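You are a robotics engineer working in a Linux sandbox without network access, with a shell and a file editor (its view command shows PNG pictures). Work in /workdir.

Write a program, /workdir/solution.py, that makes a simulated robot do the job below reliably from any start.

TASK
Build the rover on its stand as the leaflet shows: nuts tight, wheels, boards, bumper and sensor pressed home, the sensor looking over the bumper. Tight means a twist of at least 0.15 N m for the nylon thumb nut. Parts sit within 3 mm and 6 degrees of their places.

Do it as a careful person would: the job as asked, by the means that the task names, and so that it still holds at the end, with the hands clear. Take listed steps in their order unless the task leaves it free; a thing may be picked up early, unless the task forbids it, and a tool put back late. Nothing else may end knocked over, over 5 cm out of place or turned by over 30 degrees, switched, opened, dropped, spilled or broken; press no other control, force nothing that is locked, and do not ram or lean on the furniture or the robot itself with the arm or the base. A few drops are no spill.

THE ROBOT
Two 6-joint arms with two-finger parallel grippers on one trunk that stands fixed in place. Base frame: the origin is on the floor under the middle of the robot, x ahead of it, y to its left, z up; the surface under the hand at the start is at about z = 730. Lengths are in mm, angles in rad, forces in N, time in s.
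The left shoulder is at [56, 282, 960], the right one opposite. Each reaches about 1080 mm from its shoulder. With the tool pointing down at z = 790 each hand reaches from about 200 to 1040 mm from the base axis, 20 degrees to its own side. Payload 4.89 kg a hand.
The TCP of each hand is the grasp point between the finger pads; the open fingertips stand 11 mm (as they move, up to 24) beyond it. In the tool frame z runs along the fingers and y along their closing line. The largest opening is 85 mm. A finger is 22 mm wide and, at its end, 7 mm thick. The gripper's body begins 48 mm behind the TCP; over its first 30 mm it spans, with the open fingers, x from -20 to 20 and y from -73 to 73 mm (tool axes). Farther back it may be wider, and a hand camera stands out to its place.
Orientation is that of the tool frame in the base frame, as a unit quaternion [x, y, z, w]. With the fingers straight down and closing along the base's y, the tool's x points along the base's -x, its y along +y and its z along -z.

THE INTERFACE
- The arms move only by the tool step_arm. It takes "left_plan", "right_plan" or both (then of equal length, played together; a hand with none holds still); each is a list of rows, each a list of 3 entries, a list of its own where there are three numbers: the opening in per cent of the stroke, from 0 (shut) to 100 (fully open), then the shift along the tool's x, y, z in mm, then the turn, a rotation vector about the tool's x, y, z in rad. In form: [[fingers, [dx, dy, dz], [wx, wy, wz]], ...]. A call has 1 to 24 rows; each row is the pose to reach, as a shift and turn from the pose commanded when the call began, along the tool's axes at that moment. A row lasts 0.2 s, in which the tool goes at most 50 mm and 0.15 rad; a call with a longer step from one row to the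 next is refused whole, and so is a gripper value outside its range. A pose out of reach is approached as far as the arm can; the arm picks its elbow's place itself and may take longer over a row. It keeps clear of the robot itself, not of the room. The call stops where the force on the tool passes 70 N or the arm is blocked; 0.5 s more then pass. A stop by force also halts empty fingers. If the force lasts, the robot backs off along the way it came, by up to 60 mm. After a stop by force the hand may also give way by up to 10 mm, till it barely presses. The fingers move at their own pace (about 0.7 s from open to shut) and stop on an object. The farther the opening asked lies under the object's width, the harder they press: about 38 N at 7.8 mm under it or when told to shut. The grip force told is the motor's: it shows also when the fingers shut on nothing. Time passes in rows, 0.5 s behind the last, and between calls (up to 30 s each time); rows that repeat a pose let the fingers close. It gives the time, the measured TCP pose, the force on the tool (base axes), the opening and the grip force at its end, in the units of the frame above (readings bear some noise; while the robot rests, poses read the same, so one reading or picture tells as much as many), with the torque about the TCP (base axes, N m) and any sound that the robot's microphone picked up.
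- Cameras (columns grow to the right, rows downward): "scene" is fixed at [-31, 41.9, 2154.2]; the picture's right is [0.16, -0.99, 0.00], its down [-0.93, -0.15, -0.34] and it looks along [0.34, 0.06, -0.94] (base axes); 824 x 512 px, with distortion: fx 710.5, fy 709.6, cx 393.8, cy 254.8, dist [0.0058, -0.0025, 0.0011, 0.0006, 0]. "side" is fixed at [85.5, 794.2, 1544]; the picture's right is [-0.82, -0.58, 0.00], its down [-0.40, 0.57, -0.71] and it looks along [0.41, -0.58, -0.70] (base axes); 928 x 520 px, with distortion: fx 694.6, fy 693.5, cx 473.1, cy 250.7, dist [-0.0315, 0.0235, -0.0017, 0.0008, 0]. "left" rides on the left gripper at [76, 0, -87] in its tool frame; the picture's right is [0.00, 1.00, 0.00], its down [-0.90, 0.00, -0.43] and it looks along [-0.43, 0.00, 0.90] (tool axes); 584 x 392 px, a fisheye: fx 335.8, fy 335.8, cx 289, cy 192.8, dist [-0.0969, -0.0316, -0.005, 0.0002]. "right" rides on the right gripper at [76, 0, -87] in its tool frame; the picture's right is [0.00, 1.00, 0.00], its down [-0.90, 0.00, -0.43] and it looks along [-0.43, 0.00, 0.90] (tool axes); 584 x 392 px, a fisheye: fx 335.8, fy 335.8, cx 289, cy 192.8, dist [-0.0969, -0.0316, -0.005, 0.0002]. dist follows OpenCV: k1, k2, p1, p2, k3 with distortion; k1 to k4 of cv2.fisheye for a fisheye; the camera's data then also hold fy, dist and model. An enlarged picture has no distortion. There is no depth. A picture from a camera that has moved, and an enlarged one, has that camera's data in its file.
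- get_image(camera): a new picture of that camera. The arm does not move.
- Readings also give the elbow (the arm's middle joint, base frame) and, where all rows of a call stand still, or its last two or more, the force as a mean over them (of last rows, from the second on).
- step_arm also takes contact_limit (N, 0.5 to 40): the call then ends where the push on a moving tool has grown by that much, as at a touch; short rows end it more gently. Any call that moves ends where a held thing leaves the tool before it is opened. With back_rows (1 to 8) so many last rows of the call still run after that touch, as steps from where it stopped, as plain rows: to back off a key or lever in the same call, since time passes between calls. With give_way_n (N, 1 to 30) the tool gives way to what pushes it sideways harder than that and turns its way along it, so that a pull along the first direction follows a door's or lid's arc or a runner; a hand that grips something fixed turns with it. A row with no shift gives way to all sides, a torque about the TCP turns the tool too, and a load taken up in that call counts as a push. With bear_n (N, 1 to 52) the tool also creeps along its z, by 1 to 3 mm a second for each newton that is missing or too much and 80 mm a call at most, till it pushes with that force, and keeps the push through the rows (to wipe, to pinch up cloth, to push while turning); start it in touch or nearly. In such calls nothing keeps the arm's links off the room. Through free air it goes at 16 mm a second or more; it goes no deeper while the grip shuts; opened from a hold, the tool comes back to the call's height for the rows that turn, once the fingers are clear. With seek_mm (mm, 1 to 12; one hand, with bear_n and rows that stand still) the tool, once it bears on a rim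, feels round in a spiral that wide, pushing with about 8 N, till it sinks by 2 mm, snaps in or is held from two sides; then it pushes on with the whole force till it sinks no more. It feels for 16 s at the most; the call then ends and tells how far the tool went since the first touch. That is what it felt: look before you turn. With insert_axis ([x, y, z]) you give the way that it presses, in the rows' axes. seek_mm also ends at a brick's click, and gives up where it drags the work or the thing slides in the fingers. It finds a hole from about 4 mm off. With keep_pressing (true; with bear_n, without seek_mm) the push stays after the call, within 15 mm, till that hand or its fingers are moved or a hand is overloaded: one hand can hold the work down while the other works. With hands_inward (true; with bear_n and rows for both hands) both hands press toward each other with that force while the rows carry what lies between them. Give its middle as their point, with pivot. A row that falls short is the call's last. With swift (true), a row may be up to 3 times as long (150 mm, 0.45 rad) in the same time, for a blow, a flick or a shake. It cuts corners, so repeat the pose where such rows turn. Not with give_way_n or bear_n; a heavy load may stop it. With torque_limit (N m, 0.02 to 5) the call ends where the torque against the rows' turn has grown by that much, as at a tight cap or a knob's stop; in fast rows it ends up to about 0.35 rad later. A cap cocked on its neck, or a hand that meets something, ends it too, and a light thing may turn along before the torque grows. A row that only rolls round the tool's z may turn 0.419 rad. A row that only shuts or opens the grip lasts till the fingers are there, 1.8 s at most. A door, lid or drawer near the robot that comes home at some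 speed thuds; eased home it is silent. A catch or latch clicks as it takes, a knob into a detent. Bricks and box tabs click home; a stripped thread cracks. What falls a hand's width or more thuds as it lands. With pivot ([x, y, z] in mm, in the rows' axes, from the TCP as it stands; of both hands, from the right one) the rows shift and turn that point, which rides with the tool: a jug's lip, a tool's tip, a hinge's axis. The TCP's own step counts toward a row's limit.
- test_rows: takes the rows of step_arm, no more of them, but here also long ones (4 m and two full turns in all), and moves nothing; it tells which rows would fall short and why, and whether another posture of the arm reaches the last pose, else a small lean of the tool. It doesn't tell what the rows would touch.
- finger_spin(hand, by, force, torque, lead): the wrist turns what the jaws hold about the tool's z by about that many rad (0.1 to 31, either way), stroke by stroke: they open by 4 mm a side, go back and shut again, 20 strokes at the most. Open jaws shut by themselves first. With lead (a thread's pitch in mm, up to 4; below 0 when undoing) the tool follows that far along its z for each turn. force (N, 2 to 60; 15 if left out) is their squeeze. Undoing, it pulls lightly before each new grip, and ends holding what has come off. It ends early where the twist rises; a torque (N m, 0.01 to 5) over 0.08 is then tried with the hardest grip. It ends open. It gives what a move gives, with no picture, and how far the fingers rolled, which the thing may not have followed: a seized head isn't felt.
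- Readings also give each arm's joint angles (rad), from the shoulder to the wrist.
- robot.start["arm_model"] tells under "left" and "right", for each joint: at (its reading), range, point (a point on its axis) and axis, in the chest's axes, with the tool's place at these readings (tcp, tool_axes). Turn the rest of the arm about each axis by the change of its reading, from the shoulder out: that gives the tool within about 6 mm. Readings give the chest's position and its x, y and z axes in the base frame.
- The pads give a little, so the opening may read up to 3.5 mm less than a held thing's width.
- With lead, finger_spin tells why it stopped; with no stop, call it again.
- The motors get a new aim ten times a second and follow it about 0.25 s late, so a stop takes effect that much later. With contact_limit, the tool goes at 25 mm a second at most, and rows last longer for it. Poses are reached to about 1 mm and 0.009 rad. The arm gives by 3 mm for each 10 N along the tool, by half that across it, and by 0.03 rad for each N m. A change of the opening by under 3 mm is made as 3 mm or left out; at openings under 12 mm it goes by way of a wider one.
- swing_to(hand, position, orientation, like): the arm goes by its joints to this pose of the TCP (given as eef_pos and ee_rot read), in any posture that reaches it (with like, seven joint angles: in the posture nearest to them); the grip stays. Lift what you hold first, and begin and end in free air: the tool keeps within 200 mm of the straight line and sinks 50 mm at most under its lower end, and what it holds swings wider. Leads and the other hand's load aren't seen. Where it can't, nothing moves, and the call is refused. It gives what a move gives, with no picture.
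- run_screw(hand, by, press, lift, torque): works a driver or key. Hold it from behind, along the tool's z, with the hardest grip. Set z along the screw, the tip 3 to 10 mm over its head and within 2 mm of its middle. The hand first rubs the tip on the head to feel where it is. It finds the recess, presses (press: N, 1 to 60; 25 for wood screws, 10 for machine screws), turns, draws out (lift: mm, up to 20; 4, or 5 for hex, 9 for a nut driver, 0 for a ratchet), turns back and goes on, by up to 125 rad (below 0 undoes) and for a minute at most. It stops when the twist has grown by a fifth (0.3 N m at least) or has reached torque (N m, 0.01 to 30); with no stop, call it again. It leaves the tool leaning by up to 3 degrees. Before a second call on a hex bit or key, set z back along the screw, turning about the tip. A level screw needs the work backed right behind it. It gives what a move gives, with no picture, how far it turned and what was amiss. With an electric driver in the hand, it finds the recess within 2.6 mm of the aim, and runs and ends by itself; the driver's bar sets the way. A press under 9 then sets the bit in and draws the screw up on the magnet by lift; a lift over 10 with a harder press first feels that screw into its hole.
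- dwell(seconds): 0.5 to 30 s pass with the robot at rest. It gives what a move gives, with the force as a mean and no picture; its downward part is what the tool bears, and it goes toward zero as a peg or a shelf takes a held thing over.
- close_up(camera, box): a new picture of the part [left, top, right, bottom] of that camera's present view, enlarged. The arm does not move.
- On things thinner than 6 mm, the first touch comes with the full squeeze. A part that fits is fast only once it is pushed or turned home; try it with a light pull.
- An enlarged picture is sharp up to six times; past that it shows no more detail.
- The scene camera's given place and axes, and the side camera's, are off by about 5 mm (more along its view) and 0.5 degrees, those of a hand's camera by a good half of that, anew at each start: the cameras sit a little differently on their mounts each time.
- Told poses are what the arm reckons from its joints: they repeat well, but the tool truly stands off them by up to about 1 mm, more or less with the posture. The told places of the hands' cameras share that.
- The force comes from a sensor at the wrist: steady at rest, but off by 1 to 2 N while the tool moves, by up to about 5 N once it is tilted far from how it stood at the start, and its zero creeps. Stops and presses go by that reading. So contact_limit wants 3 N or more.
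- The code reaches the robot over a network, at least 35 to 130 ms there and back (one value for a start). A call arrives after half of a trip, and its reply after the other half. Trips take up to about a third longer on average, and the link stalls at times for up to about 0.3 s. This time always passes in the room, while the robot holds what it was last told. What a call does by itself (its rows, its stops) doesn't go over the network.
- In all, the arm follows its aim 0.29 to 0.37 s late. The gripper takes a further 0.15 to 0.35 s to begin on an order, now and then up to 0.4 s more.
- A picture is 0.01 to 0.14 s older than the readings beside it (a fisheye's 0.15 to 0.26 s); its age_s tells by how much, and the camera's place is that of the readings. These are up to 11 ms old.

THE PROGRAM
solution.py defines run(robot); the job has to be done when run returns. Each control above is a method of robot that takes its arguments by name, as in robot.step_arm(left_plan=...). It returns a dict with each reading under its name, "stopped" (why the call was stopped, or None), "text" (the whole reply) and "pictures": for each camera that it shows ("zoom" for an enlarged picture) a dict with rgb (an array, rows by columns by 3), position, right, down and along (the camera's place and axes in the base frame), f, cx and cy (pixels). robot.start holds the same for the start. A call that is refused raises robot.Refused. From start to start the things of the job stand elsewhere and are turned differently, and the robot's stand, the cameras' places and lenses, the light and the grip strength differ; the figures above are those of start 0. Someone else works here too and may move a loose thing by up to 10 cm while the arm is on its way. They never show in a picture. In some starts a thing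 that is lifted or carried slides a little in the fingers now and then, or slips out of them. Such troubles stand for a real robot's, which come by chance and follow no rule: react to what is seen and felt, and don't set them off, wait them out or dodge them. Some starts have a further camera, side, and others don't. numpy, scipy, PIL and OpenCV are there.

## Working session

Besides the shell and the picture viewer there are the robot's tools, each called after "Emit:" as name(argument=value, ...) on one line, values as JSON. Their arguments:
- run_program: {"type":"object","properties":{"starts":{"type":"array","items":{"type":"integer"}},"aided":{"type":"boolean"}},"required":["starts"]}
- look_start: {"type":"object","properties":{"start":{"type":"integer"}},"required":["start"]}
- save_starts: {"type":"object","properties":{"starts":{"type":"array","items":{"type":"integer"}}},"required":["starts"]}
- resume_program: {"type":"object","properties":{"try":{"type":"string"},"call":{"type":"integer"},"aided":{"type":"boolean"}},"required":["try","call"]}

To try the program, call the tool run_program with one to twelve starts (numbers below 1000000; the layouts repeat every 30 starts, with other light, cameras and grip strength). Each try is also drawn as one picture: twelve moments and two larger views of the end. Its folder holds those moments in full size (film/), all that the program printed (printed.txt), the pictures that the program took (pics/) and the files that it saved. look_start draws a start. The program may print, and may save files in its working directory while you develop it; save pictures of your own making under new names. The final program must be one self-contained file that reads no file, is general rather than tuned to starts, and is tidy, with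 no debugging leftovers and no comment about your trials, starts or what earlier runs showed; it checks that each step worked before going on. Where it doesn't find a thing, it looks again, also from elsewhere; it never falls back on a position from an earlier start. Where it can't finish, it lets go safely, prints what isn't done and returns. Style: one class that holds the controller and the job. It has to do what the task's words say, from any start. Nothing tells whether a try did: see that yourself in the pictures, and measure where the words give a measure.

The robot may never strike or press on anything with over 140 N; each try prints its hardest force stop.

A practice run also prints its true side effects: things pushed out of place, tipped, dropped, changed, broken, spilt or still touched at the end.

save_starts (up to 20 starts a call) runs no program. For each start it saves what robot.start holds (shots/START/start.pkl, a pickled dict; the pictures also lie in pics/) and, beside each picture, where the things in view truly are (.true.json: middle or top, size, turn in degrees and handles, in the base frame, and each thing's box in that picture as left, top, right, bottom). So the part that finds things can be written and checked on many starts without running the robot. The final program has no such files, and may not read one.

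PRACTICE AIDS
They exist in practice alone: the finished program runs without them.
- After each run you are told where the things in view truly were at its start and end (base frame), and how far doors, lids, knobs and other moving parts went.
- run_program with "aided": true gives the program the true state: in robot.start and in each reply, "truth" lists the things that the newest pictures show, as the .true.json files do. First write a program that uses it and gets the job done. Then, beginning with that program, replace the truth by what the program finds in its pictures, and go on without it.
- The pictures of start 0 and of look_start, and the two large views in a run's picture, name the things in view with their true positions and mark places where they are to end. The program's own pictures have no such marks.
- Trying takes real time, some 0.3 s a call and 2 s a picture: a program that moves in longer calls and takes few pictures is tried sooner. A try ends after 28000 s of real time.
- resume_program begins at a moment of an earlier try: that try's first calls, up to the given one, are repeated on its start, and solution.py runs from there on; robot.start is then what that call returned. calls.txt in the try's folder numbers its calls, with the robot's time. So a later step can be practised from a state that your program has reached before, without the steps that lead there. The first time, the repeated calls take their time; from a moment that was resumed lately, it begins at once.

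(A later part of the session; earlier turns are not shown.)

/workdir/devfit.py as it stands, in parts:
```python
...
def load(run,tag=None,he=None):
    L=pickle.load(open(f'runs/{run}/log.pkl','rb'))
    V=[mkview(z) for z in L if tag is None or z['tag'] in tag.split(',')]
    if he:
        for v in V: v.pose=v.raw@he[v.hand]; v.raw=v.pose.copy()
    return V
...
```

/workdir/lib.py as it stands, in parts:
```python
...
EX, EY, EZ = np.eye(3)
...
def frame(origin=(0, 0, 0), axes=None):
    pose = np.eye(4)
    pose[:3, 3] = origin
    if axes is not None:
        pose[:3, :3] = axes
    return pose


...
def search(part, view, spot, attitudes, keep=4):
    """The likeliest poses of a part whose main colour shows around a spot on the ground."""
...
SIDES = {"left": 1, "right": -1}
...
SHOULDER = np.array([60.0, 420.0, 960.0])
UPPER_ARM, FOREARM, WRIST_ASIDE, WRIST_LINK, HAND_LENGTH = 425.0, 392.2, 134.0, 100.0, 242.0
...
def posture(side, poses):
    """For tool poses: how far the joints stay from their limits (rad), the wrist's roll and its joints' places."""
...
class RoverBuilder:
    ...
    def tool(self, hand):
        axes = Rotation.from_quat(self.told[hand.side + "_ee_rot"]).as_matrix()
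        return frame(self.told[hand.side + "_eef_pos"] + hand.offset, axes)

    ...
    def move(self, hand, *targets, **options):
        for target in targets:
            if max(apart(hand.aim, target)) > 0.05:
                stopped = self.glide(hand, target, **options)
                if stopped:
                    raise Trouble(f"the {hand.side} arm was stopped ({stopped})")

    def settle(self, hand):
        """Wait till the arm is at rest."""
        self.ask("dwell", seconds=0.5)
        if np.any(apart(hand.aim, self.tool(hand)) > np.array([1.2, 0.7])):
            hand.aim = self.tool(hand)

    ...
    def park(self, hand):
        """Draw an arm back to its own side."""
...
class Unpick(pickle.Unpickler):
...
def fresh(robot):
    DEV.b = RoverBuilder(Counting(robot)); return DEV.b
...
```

```bash
cd /workdir && cat src/k_handle.py; cat build.py; ls
```

```text
    # ------------------------------------------------------------ picking up and putting down

    def approach(self, plan):
        """Bring the open fingers over a thing, and take a last look at it from there."""
        hand, thing, name = plan.hand, plan.thing, plan.thing.part.name
        trace("PLAN", name, hand.side, "cost", plan.cost, "w", plan.width, "room", plan.room, "at", middle_of(thing).round(), "z", (plan.start @ plan.grasp)[:3, 2], "tip", place(plan.grasp, (0, 0, fingertip(plan.width))), *(("spot" if plan.spot else "shift", plan.end_room, plan.end[:3, 3].round(), (plan.end @ plan.grasp)[:3, 2]) if hasattr(plan, "end") else ("pass" if hasattr(plan, "then") else "pinch",)))  #dev
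        thing.pose = plan.start
        grasp = thing.pose @ plan.grasp
        hand.fingers = min(100.0, 100 * (plan.width + 2 * (LEAST_GAP + plan.room - 1)) / STROKE)
        self.travel(hand, shifted(grasp, HOVER * way_up(grasp)))
        self.settle(hand)
        hand.idle_force = np.array(self.told[hand.side + "_ft_force"])
        view = self.look(hand, middle_of(thing), thing.part.body.radius + 15)
        self.refit(thing, [view] + thing.views)
        thing.pose = untwisted(thing.part, thing.pose, plan.start)
        share = edge_share(thing.part.body, thing.pose, [view], self.bodies(but=thing))
        trace("hover", name, thing.match, share, show(plan.start, thing.pose))  #dev
        if share < 0.7 * SEEN or np.any(apart(thing.pose, plan.start) > np.array([4, 8])):
            raise Trouble(f"the {name} isn't where it was")

    def pick(self, plan):
        """Take a thing as planned, and lift it."""
        hand, thing = plan.hand, plan.thing
        self.failures.append((hand.side, plan.start @ plan.grasp))
        thing.misses += 1
        self.approach(plan)
        self.take(plan)
        thing.misses = 0
        self.forget(thing)
        if lowest(thing.part, thing.pose) < self.chassis.pose[2, 3] - 6:
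            self.draw_out(plan)
        elif thing.part not in (BATTERY, DECK):
            self.try_weight(plan)
        self.move(hand, shifted(hand.aim, HOVER * EZ))
        self.failures.pop()

    def take(self, plan):
        """Go in round a thing and close the fingers on it."""
        hand, thing, middle = plan.hand, plan.thing, plan.thing.part.body.middle
        self.move(hand, self.aimed(hand, thing.pose @ plan.grasp), stride=5, contact_limit=8)
        if apart(self.tool(hand), thing.pose @ plan.grasp)[0] > 4:
            raise Trouble(f"the arm doesn't reach the {thing.part.name}")
        self.set_fingers(hand, 0)
        trace("gripped", self.opening(hand), plan.width, self.told[hand.side + "_grip_force"], self.told[hand.side + "_ft_force"])  #dev
        if not -4.5 < self.opening(hand) - plan.width < 2.5:
            self.set_fingers(hand, max(plan.width, self.opening(hand)) + 2 * LEAST_GAP)
            raise Trouble(f"the fingers didn't close on the {thing.part.name}")
        hand.load, hand.width, hand.grip = thing, self.opening(hand), inverse(self.tool(hand)) @ thing.pose
        hand.grip[1, 3] += place(inverse(plan.grasp), middle)[1] - place(hand.grip, middle)[1]

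    def draw_out(self, plan):
        """Slide the held thing out from under whatever overhangs it, the shortest way."""
        hand, relief = plan.hand, self.relief()
        skin = place(self.tool(hand) @ hand.grip, surface(plan.thing.part.body.prisms, 3))
        cloud = place(self.tool(hand), np.vstack(gripper_points(round(plan.width))))
        if headroom(relief[2], skin) > -MAT_THICKNESS - 2:
            return
        for length in range(4, 70, 4):
            shifts = [length * turn(EZ, a)[:, 0] + 2 * EZ for a in range(0, 360, 15)]
            free = [shift for shift in shifts if headroom(relief[4], skin + shift) > -1
                    and all(headroom(relief[0], cloud + share * shift) > -1 for share in (0.25, 0.5, 0.75, 1))]
            if free:
                shift = max(free, key=lambda shift: shift @ np.sum(free, 0))
                trace("draw", shift)  #dev
                self.move(hand, shifted(hand.aim, 2 * EZ))
                if not self.glide(hand, shifted(hand.aim, shift - 2 * EZ), 3, contact_limit=5):
                    return
                break
        if headroom(relief[0], place(self.tool(hand) @ hand.grip, plan.thing.part.body.corners)) < -MAT_THICKNESS - 2:
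            self.release(hand, plan.room)
            raise Trouble(f"the {plan.thing.part.name} is caught under something")

    def try_weight(self, plan):
        """Lift a thing a little off the rover; if the rover comes with it, it is fast in a place and stays there."""
        hand, thing, start = plan.hand, plan.thing, plan.hand.aim
        self.move(hand, shifted(start, 6 * EZ))
        self.settle(hand)
        trace("weight", hand.idle_force - self.told[hand.side + "_ft_force"])  #dev
        if hand.idle_force[2] - self.told[hand.side + "_ft_force"][2] > 1.8:
            self.move(hand, start)
            self.release(hand, plan.room)
            for spot in itertools.chain(*self.steps):
                vacant = spot.part is thing.part and spot.host.thing and not spot.thing
                if vacant and apart(goal_of(spot), thing.pose)[0] < 9:
                    thing.fitted, spot.thing, spot.done = True, thing, spot.part is not NUT
            raise Trouble(f"the {thing.part.name} is fast on the rover")

    def hand_over(self, giver, plan):
        """Pass the held thing to the other hand, in mid-air."""
        taker, thing, body = plan.hand, plan.thing, plan.thing.part.body
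        self.travel(giver, plan.start @ inverse(giver.grip))
        seen = self.sight_load(giver, self.look_at_load(giver))
        thing.pose = self.tool(giver) @ giver.grip
        held, wanted = (inverse(giver.grip), giver.width), (plan.grasp, plan.width)
        if not seen or apart(thing.pose, plan.start)[0] > 25 or not clear_of(*wanted, *held, 0):
            raise Trouble(f"the {thing.part.name} can't be handed over as it is held")
        taker.fingers = min(100.0, 100 * (plan.width + 2 * LEAST_GAP + 1) / STROKE)
        self.travel(taker, thing.pose @ plan.grasp @ frame(-STAND_OFF * EZ), alone=False)
        try:
            self.move(taker, thing.pose @ plan.grasp @ frame(-HOVER * EZ))
            self.settle(taker)
            view = self.look(taker, middle_of(thing), body.radius + 15)
            pose = fit(body, thing.pose, [view], (3, 2, 1.5, 1, 0.7), spread=HANDED)
            trace("offered", edge_share(body, pose, [view]), show(thing.pose, pose))  #dev
            if not self.holds(giver):
                raise Trouble(f"the {thing.part.name} slipped out of the fingers")
            thing.pose = untwisted(thing.part, pose, thing.pose)
            self.take(plan)
            giver.load = None
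            self.set_fingers(giver, giver.width + 2 * LEAST_GAP + 1)
        finally:
            empty = giver if taker.load else taker
            self.move(empty, empty.aim @ frame(-20 * EZ), empty.aim @ frame(-STAND_OFF * EZ))

    def aimed(self, hand, target, share=0.5):
        """What to command so that the tool, which stands a little off its aim, comes to this pose."""
        return nudged(target, share * step_between(self.tool(hand), hand.aim))

    def look_at_load(self, hand):
        self.settle(hand)
        body = hand.load.part.body
        return self.look(hand, place(self.tool(hand) @ hand.grip, body.middle), body.radius + 15)

    def sight_load(self, hand, view):
        """Find how the held thing sits in the fingers, where it may have slid; gives whether it shows there."""
        if not self.holds(hand):
            raise Trouble("the load slipped out of the fingers")
        part, tool, pads = hand.load.part, view.tool, frame((0, 0, fingertip(hand.width) - 6))
        expected, tries = tool @ hand.grip, []
        slides = sorted(itertools.product((-4, 0, 4), (0, 4, 9), (-20, 0, 20)), key=np.linalg.norm)
        for spread, (x, z, degrees) in [(HELD_FAST, (0, 0, 0))] + [(HELD_LOOSELY, slide) for slide in slides]:
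            guess = tool @ pads @ frame((x, 0, z), turn(EY, degrees)) @ inverse(pads) @ hand.grip
            pose = fit(part.body, guess, [view], (2.5, 1.5, 1, 0.7, 0.5, 0.4), (), spread, axes=tool[:3, :3])
            pose = untwisted(part, pose, expected)
            doubt = 0.03 * bool(tries) + np.sum(apart(expected, pose) / np.array([80, 300]))
            tries.append((edge_share(part.body, pose, [view]) - doubt, -len(tries), pose))
            if len(tries) > 1 and max(tries)[0] > 0.7:
                break
        pose = max(tries)[2]
        trace("load", max(tries)[0], -max(tries)[1], len(tries), show(hand.grip, inverse(tool) @ pose))  #dev
        hand.grip = inverse(tool) @ pose
        return max(tries)[0] > 0.8 * SEEN

    def release(self, hand, room):
        """Let go of the held thing where it is."""
        thing, hand.load = hand.load, None
        thing.pose, thing.views = self.tool(hand) @ hand.grip, []
        self.things.append(thing)
        self.set_fingers(hand, hand.width + 2 + 2 * (LEAST_GAP + max(room, 1) - 1))

    def withdraw(self, hand):
        """Take the hand out from among things: back along the way it pushed, if it did, and up."""
        if hand.way_in is not None:
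            self.move(hand, shifted(hand.aim, -20 * hand.way_in))
            hand.way_in = None
        self.move(hand, shifted(hand.aim, HOVER * way_up(hand.aim)))

    def set_down(self, hand, end, room):
        """Put the held thing on the mat at this pose, or as near as the fingers can come."""
        thing = hand.load
        self.travel(hand, shifted(end, HOVER * EZ) @ inverse(hand.grip))
        seen = self.sight_load(hand, self.look_at_load(hand))
        tool = end @ inverse(hand.grip)
        self.move(hand, shifted(tool, HOVER * EZ))
        if not self.glide(hand, shifted(tool, 6 * EZ), 5, contact_limit=6):
            self.feel(hand, -8 * EZ, 4)
        if levelled(thing.part, end)[1] > 5:
            self.tumbled.add(thing.part.name)
        self.release(hand, room)
        if not seen:
            self.forget(thing)
            self.lose(thing.part, middle_of(thing))
        self.withdraw(hand)

    def put_away(self, hand):
        """Put the held thing down on a free spot, whichever way it can rest in the present hold."""
        part = hand.load.part
        ends = self.resting_poses(hand.load, part.rests + [DOWN @ hand.grip[:3, :3]])
        for above in (0, 5, 12, 25):
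            tools = frame(above * EZ) @ ends @ inverse(hand.grip)
            costs, rooms = strain(hand.side, self.relief(), tools, np.full(len(ends), hand.width))
            if np.isfinite(costs).any():
                best = np.argmin(costs + [levelled(part, end)[1] / 3 for end in ends])
                return self.set_down(hand, ends[best], rooms[best])
        raise Trouble(f"there is no place to put the {part.name} down")

    # ------------------------------------------------------------ fitting parts

    def feel(self, hand, shift, force):
        """Go slowly till the hand meets something; gives whether it did."""
        stopped = self.glide(hand, shifted(hand.aim, shift), 1.6, contact_limit=force)
        return bool(stopped)

    def press(self, hand, way, force, seconds=1.6, **options):
        """Bear on what the hand meets along this direction."""
        self.play(hand, [hand.aim] * round(5 * seconds), bear_n=force, insert_axis=(way @ hand.aim[:3, :3]).tolist(),
                  **options)

    def press_home(self, hand, way, forces):
        """Press harder and harder till something snaps or the hand slides on; then take the push off."""
        start = self.tool(hand)[:3, 3]
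        for force in forces:
            self.press(hand, way, max(3.0, force - hand.idle_force @ way))
            trace("pressed", force, self.heard, (self.tool(hand)[:3, 3] - start) @ way, self.told[hand.side + "_ft_force"] - hand.idle_force)  #dev
            if "snap" in self.heard or (self.tool(hand)[:3, 3] - start) @ way > 8:
                break
        here = self.tool(hand)
        hand.aim = shifted(here, GIVE * force * (way + (way @ here[:3, 2]) * here[:3, 2]))
        self.play(hand, [here] * 2)

    def hold_down(self, hand):
        """Bear on the battery with shut fingers, so that the stand doesn't slide under a push from the side."""
        tips = self.chassis.pose @ frame((0, 0, BATTERY.body.high[2] + fingertip(0)), turn(EZ, 180) @ DOWN)
        hand.fingers = 0.0
        self.travel(hand, shifted(tips, 50 * EZ), alone=False)
        self.move(hand, shifted(tips, 8 * EZ))
        self.press(hand, -EZ, 35, 2, keep_pressing=True)
        hand.way_in = -EZ
        trace("holding", show(self.tool(hand), tips), self.told[hand.side + "_ft_force"])  #dev

    def tool_for(self, hand, spot, way_round, short):
        """The tool's pose at which the held thing stands this far short of its place."""
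        return shifted(goal_of(spot) @ way_round, -short * push_of(spot)) @ inverse(hand.grip)

    def line_up(self, hand, spot, way_round):
        """Bring the held thing, by sight, to just short of its place."""
        body = spot.part.body
        for short in spot.depth + np.array([5, 1.5, 1.5, 1.5]):
            self.settle(hand)
            middle = (place(self.tool(hand) @ hand.grip, body.middle) + place(goal_of(spot), body.middle)) / 2
            view = self.look(hand, middle, max(55, body.radius + 25))
            seen = self.sight_load(hand, view)
            self.sight_rover([view], spot.host.thing, [(body, view.tool @ hand.grip)])
            trace("off", show(self.tool(hand), self.tool_for(hand, spot, way_round, 0)))  #dev
            if not seen or not self.has_room(hand, self.tool_for(hand, spot, way_round, spot.early + 2)):
                raise Trouble(f"the {spot.part.name} has slid too far in the fingers")
            hand.idle_force = np.array(self.told[hand.side + "_ft_force"])
            target = self.tool_for(hand, spot, way_round, short)
            off = step_between(self.tool(hand), target)
            self.move(hand, self.aimed(hand, target, 1))
            hand.way_in = push_of(spot)
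            sideways, twist = np.linalg.norm(np.cross(off[:3], hand.way_in)), np.degrees(np.linalg.norm(off[3:]))
            if short < spot.depth + 2 and sideways < 1.5 and twist < 1.2:
                break

    def enter(self, hand, spot, way_round):
        """Lead the lined-up thing past the rim of its place; gives whether it went in."""
        def short():
            return (self.tool_for(hand, spot, way_round, 0)[:3, 3] - self.tool(hand)[:3, 3]) @ push

        push = push_of(spot)
        self.feel(hand, push * (4 if spot.early else spot.depth + 3), 3.5 if spot.early else 5)
        trace("in", short(), show(self.tool(hand), self.tool_for(hand, spot, way_round, 0)), self.told[hand.side + "_ft_force"] - hand.idle_force)  #dev
        for force, options in ((7, {}), (7, {}), (12, {"seek_mm": 2})):
            if short() > spot.entered and not self.heard:
                self.press(hand, push, max(3.0, force - hand.idle_force @ push), **options)
                trace("sought", force, short(), show(self.tool(hand), self.tool_for(hand, spot, way_round, 0)), self.told[hand.side + "_ft_force"] - hand.idle_force)  #dev
        return short() <= spot.entered + 0.5 or "snap" in self.heard

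    def poke(self, hand, spot):
        """Press a part home with the tips of the shut fingers."""
        push, body = push_of(spot), spot.part.body
        aside = 3.0 if spot.part is BUMPER else 0.0
        top = 100 * (1 - cast(body, np.array([aside, 0, 100]), np.array([[aside, 0, 0]]))[0][0])
        tips = surface(finger_prisms(0), 1) @ hand.aim[:3, :3].T
        foremost = tips[tips @ push > np.max(tips @ push) - 0.3].mean(0)
        touch = frame(place(goal_of(spot), (aside, 0, top)) - foremost, hand.aim[:3, :3])
        self.move(hand, shifted(hand.aim, -push * max(0, 25 + (hand.aim[:3, 3] - touch[:3, 3]) @ push)))
        self.set_fingers(hand, 0)
        self.move(hand, shifted(touch, -25 * push))
        self.settle(hand)
        self.move(hand, self.aimed(hand, shifted(touch, -push * (spot.depth + 3)), 1))
        hand.way_in = push
        self.feel(hand, push * (spot.depth + 5), 5)
        trace("poke", show(self.tool(hand), touch))  #dev
        self.press_home(hand, push, (28, 36))
        self.withdraw(hand)

    def seated(self, hand, thing, spot, slack=0.0):
        """Whether the thing is seen in its place, or within `slack` mm more of it; if not at once, from closer by."""
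        part, views = thing.part, []
        for toward in (None, (-0.3, 0.4, 1), (-0.3, -0.4, 1)):
            middle = place(goal_of(spot), part.body.middle)
            if toward:
                self.go_to_see(hand, middle, toward - 0.5 * push_of(spot) * [1, 1, 0], 230)
            self.settle(hand)
            views.append(self.look(hand, middle, max(55, part.body.radius + 25)))
            self.sight_rover(views[-1:], spot.host.thing)
            goal = min(goal_of(spot) @ part.turns, key=lambda pose: apart(pose, thing.pose)[1])
            goal = untwisted(part, goal, thing.pose)
            others = self.bodies(but=thing)
            poses = [fit(part.body, start, views, (2, 1.5, 1, 0.7, 0.5), others, spread)
                     for start, spread in ((goal, IN_PLACE), (goal, ROUGHLY), (thing.pose, ROUGHLY))]
            shares = [edge_share(part.body, pose, views, others) for pose in poses] + np.array([0.06, 0, 0])
            thing.pose = untwisted(part, poses[shares.argmax()], goal)
            trace("check", part.name, shares, show(goal, thing.pose))  #dev
            if shares.max() > SEEN and np.all(apart(goal, thing.pose) < np.array([2.2 + slack, 4 + slack])):
                thing.pose = thing.pose if slack else goal
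                return True
        if shares.max() < SEEN:
            self.forget(thing)
            self.lose(part, middle)
        return False

    def insert(self, plan):
        """Put the held thing into its place, make it fast there, and see that it is."""
        hand, thing, spot, push = plan.hand, plan.thing, plan.spot, push_of(plan.spot)
        way_round = inverse(goal_of(spot)) @ shifted(plan.end, spot.early * push)
        self.travel(hand, self.tool_for(hand, spot, way_round, spot.depth + 20))
        if spot.part is WHEEL:
            self.hold_down(self.other(hand))
        self.heard = ""
        self.failures.append((hand.side, plan.end @ plan.grasp))
        for _ in range(3):
            self.line_up(hand, spot, way_round)
            if self.enter(hand, spot, way_round):
                break
            self.move(hand, self.tool_for(hand, spot, way_round, spot.depth + 12))
        else:
            raise Trouble(f"the {spot.part.name} doesn't go in")
        if not spot.early:
            self.press_home(hand, push, (18, 23, 28) if spot.snaps else (8,))
        self.release(hand, 1 if spot.early else plan.end_room)
        hand.way_in = None
        self.withdraw(hand)
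        for _ in range(2):
            if spot.snaps and "snap" not in self.heard and self.seated(hand, thing, spot, spot.depth):
                self.travel(hand, shifted(self.tool_for(hand, spot, way_round, spot.early), HOVER * EZ), alone=False)
                self.poke(hand, spot)
        if spot.part is WHEEL:
            self.withdraw(self.other(hand))
        if "snap" in self.heard or spot.part is NUT:
            thing.pose = goal_of(spot) @ way_round
        elif spot.snaps or not self.seated(hand, thing, spot):
            raise Trouble(f"the {spot.part.name} isn't home")
        self.failures.pop()
        thing.fitted, spot.thing, spot.done = True, thing, spot.part is not NUT

    # ------------------------------------------------------------ tightening the nuts

    def unfit(self, spot):
        spot.thing.fitted, spot.thing, spot.done = False, None, False

    def nut_height(self, hand, spot):
        """How far the nut on this stud is seen to stand above the deck."""
        self.settle(hand)
        view = self.look(hand, place(goal_of(spot), NUT.body.middle), 55)
        self.sight_rover([view], spot.host.thing)
        poses = [fit(NUT.body, shifted(goal_of(spot), height * EZ), [view], (1.5, 1, 0.7, 0.5), spread=ON_STUD)
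                 for height in range(0, 9, 2)]
        shares = [edge_share(NUT.body, pose, [view]) for pose in poses]
        trace("nut", np.array(shares), np.array([p[2, 3] - goal_of(spot)[2, 3] for p in poses]))  #dev
        height = poses[np.argmax(shares)][2, 3] - goal_of(spot)[2, 3]
        if max(shares) < 0.7 * SEEN or height < -2:
            self.tumbled.add(NUT.name)
            self.unfit(spot)
            raise Trouble("the nut doesn't sit properly on its stud")
        spot.thing.pose = shifted(goal_of(spot), height * EZ)
        return height

    def stroke(self, hand, spot):
        """The longest turn of the fingers round a nut that touches nothing: where it starts, and how far it goes."""
        tools = np.array([frame(place(goal_of(spot), (0, 0, NUT_GRIP)), turn(EZ, a) @ DOWN) for a in range(0, 360, 5)])
        tools = tools[np.argsort(-posture(hand.side, tools).roll)]
        free = strain(hand.side, self.relief(but=spot.thing), tools, np.full(len(tools), NUT_WIDTH))[0] < 0.4
        runs = [list(run) for clear, run in itertools.groupby(range(len(tools)), free.__getitem__) if clear]
        if not runs:
            raise Trouble("there is no room to turn the nut")
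        run = max(runs, key=len)[:20]
        return tools[run[0], :3, :3], np.radians(5 * (len(run) - 1))

    def twist(self, hand, by, firm):
        """One stroke on the nut between the open fingers, and back; gives whether it met resistance, and the twist."""
        def rolled(angles):
            return [start @ frame((0, 0, NUT_PITCH * a / (2 * np.pi)), turn(EZ, np.degrees(a))) for a in angles]

        start, idle, twist = hand.aim, self.told[hand.side + "_moment"], 0.0
        hand.fingers, pace, limit = (0.0, 0.055, 0.13) if firm else (100 * (NUT_WIDTH - 4.5) / STROKE, 0.2, 0.1)
        stopped = self.play(hand, [start] + rolled(np.arange(pace, by, pace)[:23]), torque_limit=limit)
        turned = step_between(start, hand.aim)[3:] @ start[:3, 2]
        while firm and stopped and twist < NUT_TORQUE and turned + 0.04 < by:
            turned += 0.04
            self.play(hand, rolled([turned] * 3))
            twist = np.subtract(idle, self.told[hand.side + "_moment"]) @ start[:3, 2]
            trace("twist", turned, twist, self.opening(hand), self.told[hand.side + "_grip_force"], self.told[hand.side + "_ft_force"])  #dev
        gripped = abs(self.opening(hand) - NUT_WIDTH) < 3
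        hand.fingers = 100 * (NUT_WIDTH + 2 * LEAST_GAP + 1) / STROKE
        self.play(hand, [hand.aim] * 3 + rolled(np.linspace(turned, 0, 7)[1:]))
        if not gripped:
            raise Trouble("the fingers didn't close on the nut")
        return bool(stopped), twist

    def tighten(self, spot):
        """Run a nut down its stud with a light grip, then tighten it slowly with a firm one."""
        def fingers_at(height):
            return frame(place(goal_of(spot), (0, 0, NUT_GRIP + height)), axes)

        hand = self.nearer_hand(goal_of(spot)[:3, 3])
        axes, by = self.stroke(hand, spot)
        hand.fingers = 100 * (NUT_WIDTH + 2 * LEAST_GAP + 1) / STROKE
        self.travel(hand, fingers_at(HOVER))
        heights, resists = [], False
        while len(heights) < 4 or heights[-1] < heights[-4] - 0.7:
            heights.append(self.nut_height(hand, spot))
            self.move(hand, self.aimed(hand, fingers_at(max(0, heights[-1] - 0.5))), stride=5, contact_limit=8)
            for _ in range(5):
                resists, twist = self.twist(hand, by, resists or heights[-1] < 1.5)
                if twist >= NUT_TORQUE:
                    if self.nut_height(hand, spot) > 1.5:
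                        raise Trouble("the nut jams on its stud")
                    spot.done = True
                    return self.withdraw(hand)
        if heights[-1] > 4:
            self.unfit(spot)
        raise Trouble("the nut doesn't come tight")
"""build.py [final] : concatenate src into solution.py (dev build has the trace lines and devtail)"""
import glob,sys,re
final='final' in sys.argv
out=''
for f in sorted(glob.glob('/workdir/src/[a-z]_*.py')):
    t=open(f).read().rstrip('\n')+'\n'
    out+=('' if not out else '\n' if t.startswith('    ') else '\n\n')+t
if final:
    out=''.join(l for l in out.splitlines(True) if not l.rstrip().endswith('#dev'))
else:
    out+='\n\n'+open('/workdir/devtail.py').read()
    if len(sys.argv)>1 and sys.argv[1]!="lib": out+='\n\n'+open(sys.argv[1]).read()
open('/workdir/solution.py' if 'lib' not in sys.argv else '/workdir/lib.py','w').write(out)
compile(out,'s','exec'); print(len(out.splitlines()),'lines')
P_chassis.pkl
P_deck.pkl
__pycache__
boot.py
build.py
cases.pkl
colours.pkl
core.py
devfit.py
devmodels.py
devtail.py
devtruth.py
dv.py
e1.py
e30.py
e31.py
e32.py
e33.py
e34.py
e40.py
e41.py
e50.py
e51.py
e52.py
e53.py
e54.py
ed.py
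he0.pkl
he1.pkl
lib.py
mont.py
o1.txt
o2.txt
pics
runs
shots
solution.py
src
src_018
src_019
src_024
src_026
src_028
src_030
src_old
start0
survey0.py
sv.py
t1.py
t10.py
t11.py
t12.py
t2.py
t20.py
t21.py
t22.py
t23.py
t24.py
t25.py
t26.py
t27.py
t28.py
t29.py
t3.py
t30.py
t31.py
t32.py
t33.py
t34.py
t35.py
t36.py
t37.py
t38.py
t4.py
t5.py
t6.py
t7.py
t8.py
t9.py
unused.py
v
x1.py
x2.py
x3.py
x4.py
x5.py
x6.py
x7.py
x8.py
xdrop.py
xlib.py
xside.py
```

```bash
cd /workdir && cat devtail.py | head -120; cat > t40.py <<'EOF'
exec(open('/workdir/lib.py').read())
import glob
src=open('/workdir/src/e_arm.py').read()
def angles(side,tool):
    poses=tool[None]
    mirror = np.array([1, SIDES[side], 1])
    x, z = poses[:, :3, 0] * mirror, poses[:, :3, 2] * mirror
    wrist = poses[:, :3, 3] * mirror - HAND_LENGTH * z - SHOULDER
    out = np.hypot(wrist[:, 0], wrist[:, 1])
    heading = np.arctan2(wrist[:, 1], wrist[:, 0]) + np.arcsin(WRIST_ASIDE / np.maximum(out, 200))
    ahead = np.c_[np.cos(heading), np.sin(heading), 0 * out]
    aside = np.cross(EZ, ahead)
    pitch = np.arctan2(-z[:, 2], -np.sum(z * ahead, 1))
    link = np.sin(pitch)[:, None] * ahead - np.cos(pitch)[:, None] * EZ
    knuckle = wrist - WRIST_LINK * link
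    far, high = np.sum(knuckle * ahead, 1), knuckle[:, 2]
    bend = np.clip((far ** 2 + high ** 2 - UPPER_ARM ** 2 - FOREARM ** 2) / (2 * UPPER_ARM * FOREARM), -1, 1)
    elbow = np.arccos(bend)
    lean = np.arctan2(far, high) - np.arctan2(FOREARM * np.sin(elbow), UPPER_ARM + FOREARM * bend)
    roll = np.arctan2(np.sum(np.cross(link, x) * z, 1), -np.sum(link * x, 1))
    return np.c_[-heading, lean, elbow, lean + elbow + pitch - np.pi / 2, np.arccos(-np.sum(z * aside, 1)), roll][0], wrist[0], knuckle[0]
if __name__=='__main__':
  for n in (113,116,141,163,166):
    d=Record(**Unpick(open(f'/workdir/runs/032_start59/views/{n:04d}.pkl','rb')).load()); print(n,d.side,*angles(d.side,d.tool),d.tool[:3,3],d.tool[:3,2],d.tool[:3,0],posture(d.side,d.tool[None]).margin)
  for n in (160,167,169,171,213):
    s=Unpick(open(f'/workdir/runs/032_start59/ck/{n:04d}.pkl','rb')).load()
    t=s['told'] if isinstance(s,dict) else s.told
    print(n,t['left_joint angles'],t['left_eef_pos'],t['left_elbow'],t['left_ft_force'],t['stopped']); print(t['text'][-600:])
EOF
python3 t40.py
```

```text
# dev only
import pickle, os, time, sys, traceback
np.set_printoptions(precision=2, suppress=True, linewidth=220)
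DEV = Record(b=None, calls=0, n=0, quiet=False, file=None, t0=time.time(), drop=None, rows=None)
def trace(*a):
    line = f"[{DEV.calls} {DEV.b.told['time_s'] if DEV.b else 0:.0f}] " + " ".join(f"{x:.2f}" if isinstance(x, (float, np.floating)) else str(x) for x in a)
    if DEV.file is None: DEV.file = open('trace.txt', 'a') if DEV.b and DEV.b.robot else sys.stdout
    DEV.file.write(line + "\n"); DEV.file.flush()
def show(a, b): return step_between(a, b) * [1, 1, 1, 57.3, 57.3, 57.3]
PARTS = {p.name: p for p in LOOSE + [CHASSIS]}
class Pick(pickle.Pickler):
    def persistent_id(s, o):
        if isinstance(o, Record) and hasattr(o, 'body') and hasattr(o, 'holds'): return 'p' + o.name
class Unpick(pickle.Unpickler):
    def persistent_load(s, i): return PARTS[i[1:]]
class Counting:
    def __init__(s, robot): s.robot, s.start, s.Refused = robot, robot.start, robot.Refused
    def __getattr__(s, name):
        def call(**k):
            DEV.calls += 1
            r = getattr(s.robot, name)(**k)
            if name in ('finger_spin',) or r.get('heard', 'snap') != 'snap':
                trace(name, {a: v for a, v in k.items() if 'plan' not in a}, {a: v for a, v in r.items() if not any(x in a for x in ('pictures', 'text', 'eef_pos', 'ee_rot', 'joint', 'elbow', 'chest', 'time_s', 'ft_force', 'moment', 'opening', 'grip_force', 'mean force')) and v})
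            return r
        return call
def checkpoint(b, tag):
    state = {k: v for k, v in b.__dict__.items() if k not in ('robot', 'maps', 'told', 'locate', 'survey', 'take_stock')}
    state['told'] = {k: v for k, v in b.told.items() if k != 'pictures'}; state['calls'] = DEV.calls; state['n'] = DEV.n
    os.makedirs('ck', exist_ok=True)
    with open(f'ck/{DEV.calls:04d}.pkl', 'wb') as f: Pick(f).dump(state)
    trace('CHECKPOINT', tag, 'cpu', round(time.process_time()), 'wall', round(time.time() - DEV.t0))
def restore(robot, path):
    b = RoverBuilder.__new__(RoverBuilder); b.robot = Counting(robot) if robot else None; b.maps = {}
    b.__dict__.update(Unpick(open(path, 'rb')).load()); DEV.calls = b.calls; DEV.n = b.n; DEV.b = b
    return b
def fresh(robot):
    DEV.b = RoverBuilder(Counting(robot)); return DEV.b
_look = RoverBuilder.look
def look(self, hand, point, half):
    v = _look(self, hand, point, half); DEV.n += 1; os.makedirs('views', exist_ok=True); v.n = DEV.calls
    d = {k: x for k, x in v.__dict__.items() if k not in ('smooth', 'shades', 'own', 'rgb')}
    d.update(own2=[(self.opening(h), self.tool(h)) for h in self.hands.values()], jpg=cv2.imencode('.jpg', v.rgb, [1, 97, cv2.IMWRITE_JPEG_SAMPLING_FACTOR, cv2.IMWRITE_JPEG_SAMPLING_FACTOR_444])[1], opening=self.opening(hand), side=hand.side, things=self.things, load=hand.load, grip=hand.grip, bench=self.bench, why=sys._getframe(1).f_code.co_name)
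    with open(f'views/{DEV.calls:04d}.pkl', 'wb') as f: Pick(f).dump(d)
    return v
RoverBuilder.look = look
def load_view(path):
    v = Record(**Unpick(open(path, 'rb')).load()); v.rgb = cv2.imdecode(v.jpg, 1); v.smooth = cv2.GaussianBlur(v.rgb, (0, 0), 0.8).astype(np.float32)
    v.own = [(gripper(round(o)), t) for o, t in getattr(v, 'own2', [(v.opening, v.tool)])]; v.shades = shade_of(v); return v
def guarded(f):
    try: f()
    except Exception: print(traceback.format_exc()[-900:])
def run(robot):
    guarded(fresh(robot).build)
def resume(robot, path, edit=None):
    b = restore(robot, '/workdir/runs/' + path)
    if edit: edit(b)
    b.locate = b.survey = b.take_stock = lambda: None
    guarded(b.build)
_restore = restore
def restore(robot, path):
    b = _restore(robot, path)
    for s in itertools.chain(*b.steps):
        if not hasattr(s, 'done'): s.done = s.thing is not None
    for k, v in dict(failures=[], last_trace=None, searches=0, faint=set()).items(): b.__dict__.setdefault(k, v)
    for t in b.things: t.__dict__.setdefault('misses', 0)
    return b
113 left [-0.07  0.66  1.47  2.04  1.98  0.03] [701.49 -81.97 118.18] [602.18 -89.39 127.26] [734.2 432.6 857.1] [-0.11  0.39 -0.91] [-0.99 -0.1   0.08] [0.82]
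116 left [-0.65  0.74  1.66  1.82  0.71  1.12] [588.73 275.69 -27.48] [521.83 225.3   27.16] [689.6 497.5 799.8] [ 0.17 -0.82 -0.55] [ 0.36 -0.47  0.81] [0.36]
141 left [-0.54  0.72  1.62  1.37  1.09  0.32] [599.05 202.08 -35.71] [550.61 173.11  46.84] [564.5 435.1 803.2] [-0.39 -0.77 -0.5 ] [-0.22 -0.45  0.87] [0.74]
163 left [-0.21  0.29  1.75  2.08  1.56 -0.2 ] [586.31 -14.71 233.93] [488.48 -35.09 230.21] [655.5 405.3 952.1] [ 0.04  0.   -1.  ] [-1.   -0.   -0.04] [0.87]
166 left [ 0.18  0.75  1.96  2.95  2.57 -1.79] [ 517.09 -228.61  -25.35] [ 421.23 -211.47  -48.09] [642.3 386.1 806.6] [ 0.27  0.8  -0.53] [0.12 0.52 0.85] [0.23]
160 [0.672, 0.607, 0.0, 1.564, 1.829, 1.977, 2.314] [495.0, 25.6, 844.6] [245.0, 264.1, 1309.1] [2.5, -1.5, -0.2] None
2.21 times; it has an f, cx and cy of its own
167 [0.183, 0.843, 0.0, 1.948, 3.025, 2.597, -1.826] [641.8, 386.5, 775.5] [371.0, 355.0, 1243.2] [2.9, -2.8, 2.2] None
3.2]
left hand out of reach, approached as far as the arm can: row 9 (row 9: the arm would meet the robot's body; short by 4.0 mm and 0.0 rad)
right_eef_pos: [428.8, -480.0, 1131.5]
right_ee_rot: [0.001, 1.0, 0.0, 0.0]
right_ft_force: [-0.2, -0.6, -0.9]
right_moment: [0.1, -0.03, -0.02]
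right_opening: 49.9
right_grip_force: 0.2
right_joint angles: [-0.529, -0.344, 0.0, 1.88, 1.538, 1.571, -0.527]
right_elbow: [-60.2, -342.1, 1359.9]
left joints allow a turn about the tool's z of: [1.222, -4.887]
chest position: [-0.0, -0.2, 960.0]
chest axes: [[1.0, 0.0, 0.0], [0.0, 1.0, 0.0], [0.0, 0.0, 1.0]]
169 [0.183, 0.836, 0.0, 1.95, 3.019, 2.597, -1.826] [642.0, 386.8, 778.7] [369.2, 356.0, 1245.1] [3.3, -3.1, 2.1] None
.1]
left hand out of reach, approached as far as the arm can: row 1 (row 1: the arm would meet the robot's body; short by 3.0 mm and 0.0 rad)
right_eef_pos: [428.8, -480.0, 1131.5]
right_ee_rot: [0.001, 1.0, 0.0, 0.0]
right_ft_force: [-0.4, -0.5, -1.1]
right_moment: [0.07, -0.05, -0.02]
right_opening: 49.9
right_grip_force: 0.1
right_joint angles: [-0.529, -0.344, 0.0, 1.88, 1.538, 1.571, -0.527]
right_elbow: [-60.2, -342.1, 1359.9]
left joints allow a turn about the tool's z of: [0.175, -4.887]
chest position: [-0.0, -0.2, 960.0]
chest axes: [[1.0, 0.0, 0.0], [0.0, 1.0, 0.0], [0.0, 0.0, 1.0]]
171 [0.183, 0.836, 0.0, 1.95, 3.019, 2.597, -1.826] [642.0, 386.8, 778.7] [369.2, 356.0, 1245.1] [3.3, -3.1, 1.9] None
.1]
left hand out of reach, approached as far as the arm can: row 1 (row 1: the arm would meet the robot's body; short by 7.0 mm and 0.0 rad)
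right_eef_pos: [428.8, -480.0, 1131.5]
right_ee_rot: [0.001, 1.0, 0.0, 0.0]
right_ft_force: [-0.2, -0.4, -1.0]
right_moment: [0.07, -0.02, -0.01]
right_opening: 49.9
right_grip_force: 0.0
right_joint angles: [-0.529, -0.344, 0.0, 1.88, 1.538, 1.571, -0.527]
right_elbow: [-60.2, -342.1, 1359.9]
left joints allow a turn about the tool's z of: [0.175, -4.887]
chest position: [-0.0, -0.2, 960.0]
chest axes: [[1.0, 0.0, 0.0], [0.0, 1.0, 0.0], [0.0, 0.0, 1.0]]
213 [0.183, 0.836, 0.0, 1.95, 3.019, 2.597, -1.826] [642.0, 386.8, 778.7] [369.2, 356.0, 1245.1] [3.1, -2.8, 1.8] None
.1]
left hand out of reach, approached as far as the arm can: row 1 (row 1: the arm would meet the robot's body; short by 7.0 mm and 0.0 rad)
right_eef_pos: [428.8, -480.0, 1131.5]
right_ee_rot: [0.001, 1.0, 0.0, 0.0]
right_ft_force: [-0.3, -1.0, -1.0]
right_moment: [0.15, -0.04, -0.01]
right_opening: 49.9
right_grip_force: 0.0
right_joint angles: [-0.529, -0.344, 0.0, 1.88, 1.538, 1.571, -0.527]
right_elbow: [-60.2, -342.1, 1359.9]
left joints allow a turn about the tool's z of: [0.175, -4.887]
chest position: [-0.0, -0.2, 960.0]
chest axes: [[1.0, 0.0, 0.0], [0.0, 1.0, 0.0], [0.0, 0.0, 1.0]]
```

```bash
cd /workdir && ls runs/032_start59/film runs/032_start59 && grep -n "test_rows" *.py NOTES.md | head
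```

```text
runs/032_start59:
calls.txt
ck
film
film.png
pics
printed.txt
solution.py
trace.txt
views

runs/032_start59/film:
00_0s.png
01_21s.png
02_66s.png
03_84s.png
04_106s.png
05_159s.png
06_207s.png
07_246s.png
08_290s.png
09_345s.png
10_412s.png
11_477s.png
```

View /workdir/runs/032_start59/film/10_412s.png

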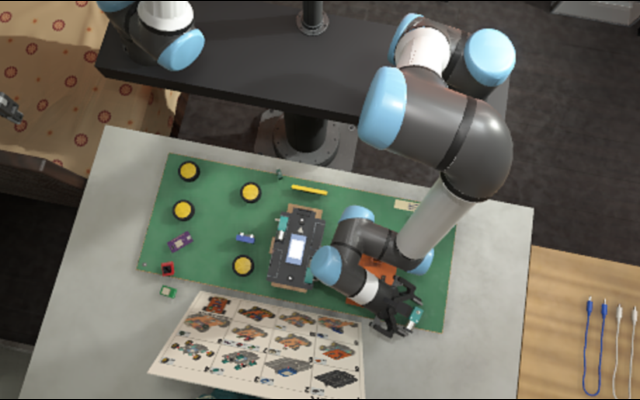

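```bash
cd /workdir && cat > x9.py <<'EOF'
def fk(side, q):
    q1, lean, elbow, q4, q5, roll = q
    heading = -q1
    ahead = np.array([np.cos(heading), np.sin(heading), 0]); aside = np.cross(EZ, ahead)
    far = UPPER_ARM * np.sin(lean) + FOREARM * np.sin(lean + elbow); high = UPPER_ARM * np.cos(lean) + FOREARM * np.cos(lean + elbow)
    pitch = q4 + np.pi / 2 - lean - elbow
    link = np.sin(pitch) * ahead - np.cos(pitch) * EZ
    wrist = far * ahead + high * EZ - WRIST_ASIDE * aside + WRIST_LINK * link
    z = -np.cos(q5) * aside + np.sin(q5) * (-np.cos(pitch) * ahead - np.sin(pitch) * EZ)
    x = -np.cos(roll) * link + np.sin(roll) * np.cross(z, link)
    m = np.array([1, SIDES[side], 1])
    p, x, z = (wrist + SHOULDER + HAND_LENGTH * z) * m, x * m, z * m
    return frame(p, np.column_stack([x, np.cross(z, x), z]))
def rows_to(b, hand, poses):
    return [[hand.fingers, s[:3, 3].tolist(), Rotation.from_matrix(s[:3, :3]).as_rotvec().tolist()] for s in inverse(hand.aim) @ np.array(poses)]
def run(robot):
    b = fresh(robot); hand = b.hands['left']
    b.park(b.hands['right'])
    q0 = np.array([-0.1, 0.2, 1.6, 1.7, 1.57, 0.0])
    b.move(hand, fk('left', q0)); b.settle(hand)
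    print(b.told['left_joint angles'])
    for q in ([0.18, 0.75, 1.96, 3.1, 2.6, -1.8], [0.18, 0.3, 1.6, 3.1, 2.6, -1.8], [0.18, 0.3, 1.6, 3.1, 2.6, 1.8], [0.18, 0.3, 1.6, 4.2, 1.57, 0]):
        t = time.time()
        r = robot.test_rows(left_plan=rows_to(b, hand, [fk('left', q0 + (np.array(q) - q0) * s) for s in np.linspace(0, 1, 25)[1:]]))
        print(q, {k: v for k, v in r.items() if k != 'pictures'}, time.time() - t)
EOF
cat > t41.py <<'EOF'
exec(open('/workdir/t40.py').read().split("if __name__")[0])
exec(open('/workdir/x9.py').read())
for q in ([0.18,0.75,1.96,2.95,2.57,-1.79],[-0.65,0.74,1.66,1.82,0.71,1.12]):
    for s in SIDES: print(angles(s,fk(s,q))[0], fk(s,q)[:3,3])
EOF
python3 t41.py && python3 build.py x9.py
```

```text
[ 0.18  0.75  1.96  2.95  2.57 -1.79] [645.06 384.21 811.34]
[ 0.18  0.75  1.96  2.95  2.57 -1.79] [ 645.06 -384.21  811.34]
[-0.65  0.74  1.66  1.82  0.71  1.12] [688.96 499.28 797.89]
[-0.65  0.74  1.66  1.82  0.71  1.12] [ 688.96 -499.28  797.89]
2569 lines
```

Emit:
run_program(starts=[0])

```text
start 0: the program ran to its end; ended at 6 s after 7 calls; force stops 0; side effects: none; picture: runs/033_start0/film.png
truly, at the start (base frame, mm): battery pack middle [489.0, -57.0, 751.0], turned -86.0 degrees; gear motor middle [435.0, 454.0, 757.0], turned -87.0 degrees; gear motor middle [634.0, 395.0, 757.0], turned 94.0 degrees; gear motor middle [512.0, 404.0, 757.0], turned 136.0 degrees; gear motor middle [650.0, 520.0, 741.0], turned -171.0 degrees; top deck middle [608.0, 290.0, 749.0], turned -92.0 degrees; head servo middle [621.0, 197.0, 758.0], turned 40.0 degrees; rover wheel middle [449.0, -120.0, 751.0], turned 2.0 degrees; rover wheel middle [473.0, -232.0, 751.0], turned -90.0 degrees; rover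 wheel middle [565.0, -140.0, 751.0], turned -90.0 degrees; rover wheel middle [552.0, -214.0, 751.0], turned -84.0 degrees; nylon thumb nut middle [732.0, 428.0, 737.0], turned 147.0 degrees; nylon thumb nut middle [384.0, 81.0, 739.0], turned 109.0 degrees; drive controller middle [682.0, -236.0, 748.0], turned -20.0 degrees; motor driver board middle [685.0, -31.0, 752.0], turned 26.0 degrees; remote receiver middle [702.0, -137.0, 750.0], turned -1.0 degrees
truly, at the end (base frame, mm): battery pack middle [489.0, -57.0, 751.0], turned -86.0 degrees; gear motor middle [435.0, 454.0, 757.0], turned -87.0 degrees; gear motor middle [634.0, 395.0, 757.0], turned 94.0 degrees; gear motor middle [512.0, 404.0, 757.0], turned 136.0 degrees; gear motor middle [650.0, 520.0, 741.0], turned -171.0 degrees; top deck middle [608.0, 290.0, 749.0], turned -92.0 degrees; head servo middle [621.0, 197.0, 758.0], turned 40.0 degrees; rover wheel middle [449.0, -120.0, 751.0], turned 2.0 degrees; rover wheel middle [473.0, -232.0, 751.0], turned -90.0 degrees; rover wheel middle [565.0, -140.0, 751.0], turned -90.0 degrees; rover wheel middle [552.0, -214.0, 751.0], turned -84.0 degrees; nylon thumb nut middle [732.0, 428.0, 737.0], turned 147.0 degrees; nylon thumb nut middle [384.0, 81.0, 739.0], turned 109.0 degrees; drive controller middle [682.0, -236.0, 748.0], turned -20.0 degrees; motor driver board middle [685.0, -31.0, 752.0], turned 26.0 degrees; remote receiver middle [702.0, -137.0, 750.0], turned -1.0 degrees
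[-0.099, 0.199, 0.0, 1.604, 1.705, 1.573, -0.002]
[0.18, 0.75, 1.96, 3.1, 2.6, -1.8] {'stopped': None, 'text': 'every row is in reach', 'every row is in reach': ''} 0.7077422142028809
[0.18, 0.3, 1.6, 3.1, 2.6, -1.8] {'stopped': None, 'text': "left hand would fall short: row 24 (row 24: the arm would meet the robot's body; short by 5.0 mm and 0.017 rad; no clear posture reaches the last pose from here; it does with the tool turned by [-0.157, 0.157, 0.14] rad about the base axes)", 'left hand would fall short': "row 24 (row 24: the arm would meet the robot's body; short by 5.0 mm and 0.017 rad; no clear posture reaches the last pose from here; it does with the tool turned by [-0.157, 0.157, 0.14] rad about the base axes)"} 0.21900367736816406
[0.18, 0.3, 1.6, 3.1, 2.6, 1.8] {'stopped': None, 'text': 'every row is in reach', 'every row is in reach': ''} 0.1606156826019287
[0.18, 0.3, 1.6, 4.2, 1.57, 0] {'stopped': None, 'text': 'every row is in reach', 'every row is in reach': ''} 0.16367030143737793
```

```bash
cd /workdir && python3 - <<'EOF'
s=open('x9.py').read()
s=s[:s.index("    for q in ([0.18")]+'''    rng = np.random.default_rng(0); out = []
    for i in range(1800):
        q = np.array([-0.3, 0.2, rng.uniform(1.0, 2.3), rng.uniform(-1.1, 4.45), rng.uniform(0.35, 2.8), rng.uniform(-2.98, 2.98)])
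        if i % 2: q[4] = rng.uniform(2.1, 2.8)
        try: r = robot.test_rows(left_plan=rows_to(b, hand, [fk('left', q0 + (q - q0) * s) for s in np.linspace(0, 1, 25)[1:]]))['text']
        except robot.Refused as e: r = 'REFUSED ' + str(e)
        out.append((q, r))
    pickle.dump((q0, out), open('map.pkl', 'wb'))
'''
open('x10.py','w').write(s)
EOF
python3 build.py x10.py
```

```text
2573 lines
```

Emit:
run_program(starts=[0])

```text
start 0: the program ran to its end; ended at 87 s after 1803 calls; force stops 0; side effects: none; picture: runs/034_start0/film.png
truly, at the start (base frame, mm): battery pack middle [489.0, -57.0, 751.0], turned -86.0 degrees; gear motor middle [435.0, 454.0, 757.0], turned -87.0 degrees; gear motor middle [634.0, 395.0, 757.0], turned 94.0 degrees; gear motor middle [512.0, 404.0, 757.0], turned 136.0 degrees; gear motor middle [650.0, 520.0, 741.0], turned -171.0 degrees; top deck middle [608.0, 290.0, 749.0], turned -92.0 degrees; head servo middle [621.0, 197.0, 758.0], turned 40.0 degrees; rover wheel middle [449.0, -120.0, 751.0], turned 2.0 degrees; rover wheel middle [473.0, -232.0, 751.0], turned -90.0 degrees; rover wheel middle [565.0, -140.0, 751.0], turned -90.0 degrees; rover wheel middle [552.0, -214.0, 751.0], turned -84.0 degrees; nylon thumb nut middle [732.0, 428.0, 737.0], turned 147.0 degrees; nylon thumb nut middle [384.0, 81.0, 739.0], turned 109.0 degrees; drive controller middle [682.0, -236.0, 748.0], turned -20.0 degrees; motor driver board middle [685.0, -31.0, 752.0], turned 26.0 degrees; remote receiver middle [702.0, -137.0, 750.0], turned -1.0 degrees
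truly, at the end (base frame, mm): battery pack middle [489.0, -57.0, 751.0], turned -86.0 degrees; gear motor middle [435.0, 454.0, 757.0], turned -87.0 degrees; gear motor middle [634.0, 395.0, 757.0], turned 94.0 degrees; gear motor middle [512.0, 404.0, 757.0], turned 136.0 degrees; gear motor middle [650.0, 520.0, 741.0], turned -171.0 degrees; top deck middle [608.0, 290.0, 749.0], turned -92.0 degrees; head servo middle [621.0, 197.0, 758.0], turned 40.0 degrees; rover wheel middle [449.0, -120.0, 751.0], turned 2.0 degrees; rover wheel middle [473.0, -232.0, 751.0], turned -90.0 degrees; rover wheel middle [565.0, -140.0, 751.0], turned -90.0 degrees; rover wheel middle [552.0, -214.0, 751.0], turned -84.0 degrees; nylon thumb nut middle [732.0, 428.0, 737.0], turned 147.0 degrees; nylon thumb nut middle [384.0, 81.0, 739.0], turned 109.0 degrees; drive controller middle [682.0, -236.0, 748.0], turned -20.0 degrees; motor driver board middle [685.0, -31.0, 752.0], turned 26.0 degrees; remote receiver middle [702.0, -137.0, 750.0], turned -1.0 degrees
[-0.098, 0.201, 0.0, 1.6, 1.702, 1.574, 0.0]
```

```bash
cd /workdir && cat > t42.py <<'EOF'
exec(open('/workdir/t40.py').read().split("if __name__")[0])
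exec(open('/workdir/x9.py').read())
import re, collections
q0,out=pickle.load(open('runs/034_start0/map.pkl','rb'))
c=collections.Counter(re.sub(r'[-\d.]+','#',r)[:110] for q,r in out)
for k,v in c.most_common(12): print(v,k)
bad=[];good=[]
S=np.linspace(0,1,25)[1:]
for q,r in out:
    if r.startswith('REF'): continue
    m=re.search(r'row (\d+): ([^;]*)',r)
    n=int(m.group(1)) if m else 25
    if m and 'body' in m.group(2): bad.append(q0+(q-q0)*S[n-1])
    good+= [q0+(q-q0)*s for s in S[:n-1]]
bad=np.array(bad);good=np.array(good); print(len(bad),len(good))
pickle.dump((bad,good),open('bg.pkl','wb'))
import matplotlib; matplotlib.use('Agg'); import matplotlib.pyplot as plt
f,a=plt.subplots(1,3,figsize=(15,5))
for ax,(i,j) in zip(a,((3,4),(3,5),(4,5))):
    ax.plot(good[:,i],good[:,j],'.',ms=1,c='0.7'); ax.scatter(bad[:,i],bad[:,j],c=bad[:,12-i-j],s=14,cmap='jet'); ax.set_xlabel(f'q{i+1}'); ax.set_ylabel(f'q{j+1}')
plt.tight_layout(); plt.savefig('v/a.png',dpi=80)
EOF
python3 t42.py
```

```text
1234 every row is in reach
87 left hand would fall short: row # (row #: joint # at its end (# is at the shoulder); short by # mm and # rad; 
55 left hand would fall short: row #, #, # (row #: the arm would meet the robot's body; short by # mm and # rad; 
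47 left hand would fall short: row #, #, #, #, # (row #: the arm would meet the robot's body; short by # mm and #
45 left hand would fall short: row # (row #: the arm would meet the robot's body; short by # mm and # rad; no cle
44 left hand would fall short: row #, #, #, #, #, #, #, # (row #: the arm would meet the robot's body; short by #
41 left hand would fall short: row #, #, #, #, #, # (row #: the arm would meet the robot's body; short by # mm an
41 left hand would fall short: row #, #, #, # (row #: the arm would meet the robot's body; short by # mm and # ra
39 left hand would fall short: row #, #, #, #, #, #, #, #, # (row #: the arm would meet the robot's body; short b
38 left hand would fall short: row #, # (row #: the arm would meet the robot's body; short by # mm and # rad; no 
38 left hand would fall short: row #, #, #, #, #, #, # (row #: the arm would meet the robot's body; short by # mm
17 left hand would fall short: row #, # (row #: the arm would meet the robot's body; short by # mm and # rad; ano
434 40642Traceback (most recent call last):
  File "/workdir/t42.py", line 17, in <module>
    import matplotlib; matplotlib.use('Agg'); import matplotlib.pyplot as plt
    ^^^^^^^^^^^^^^^^^
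ModuleNotFoundError: No module named 'matplotlib'
```

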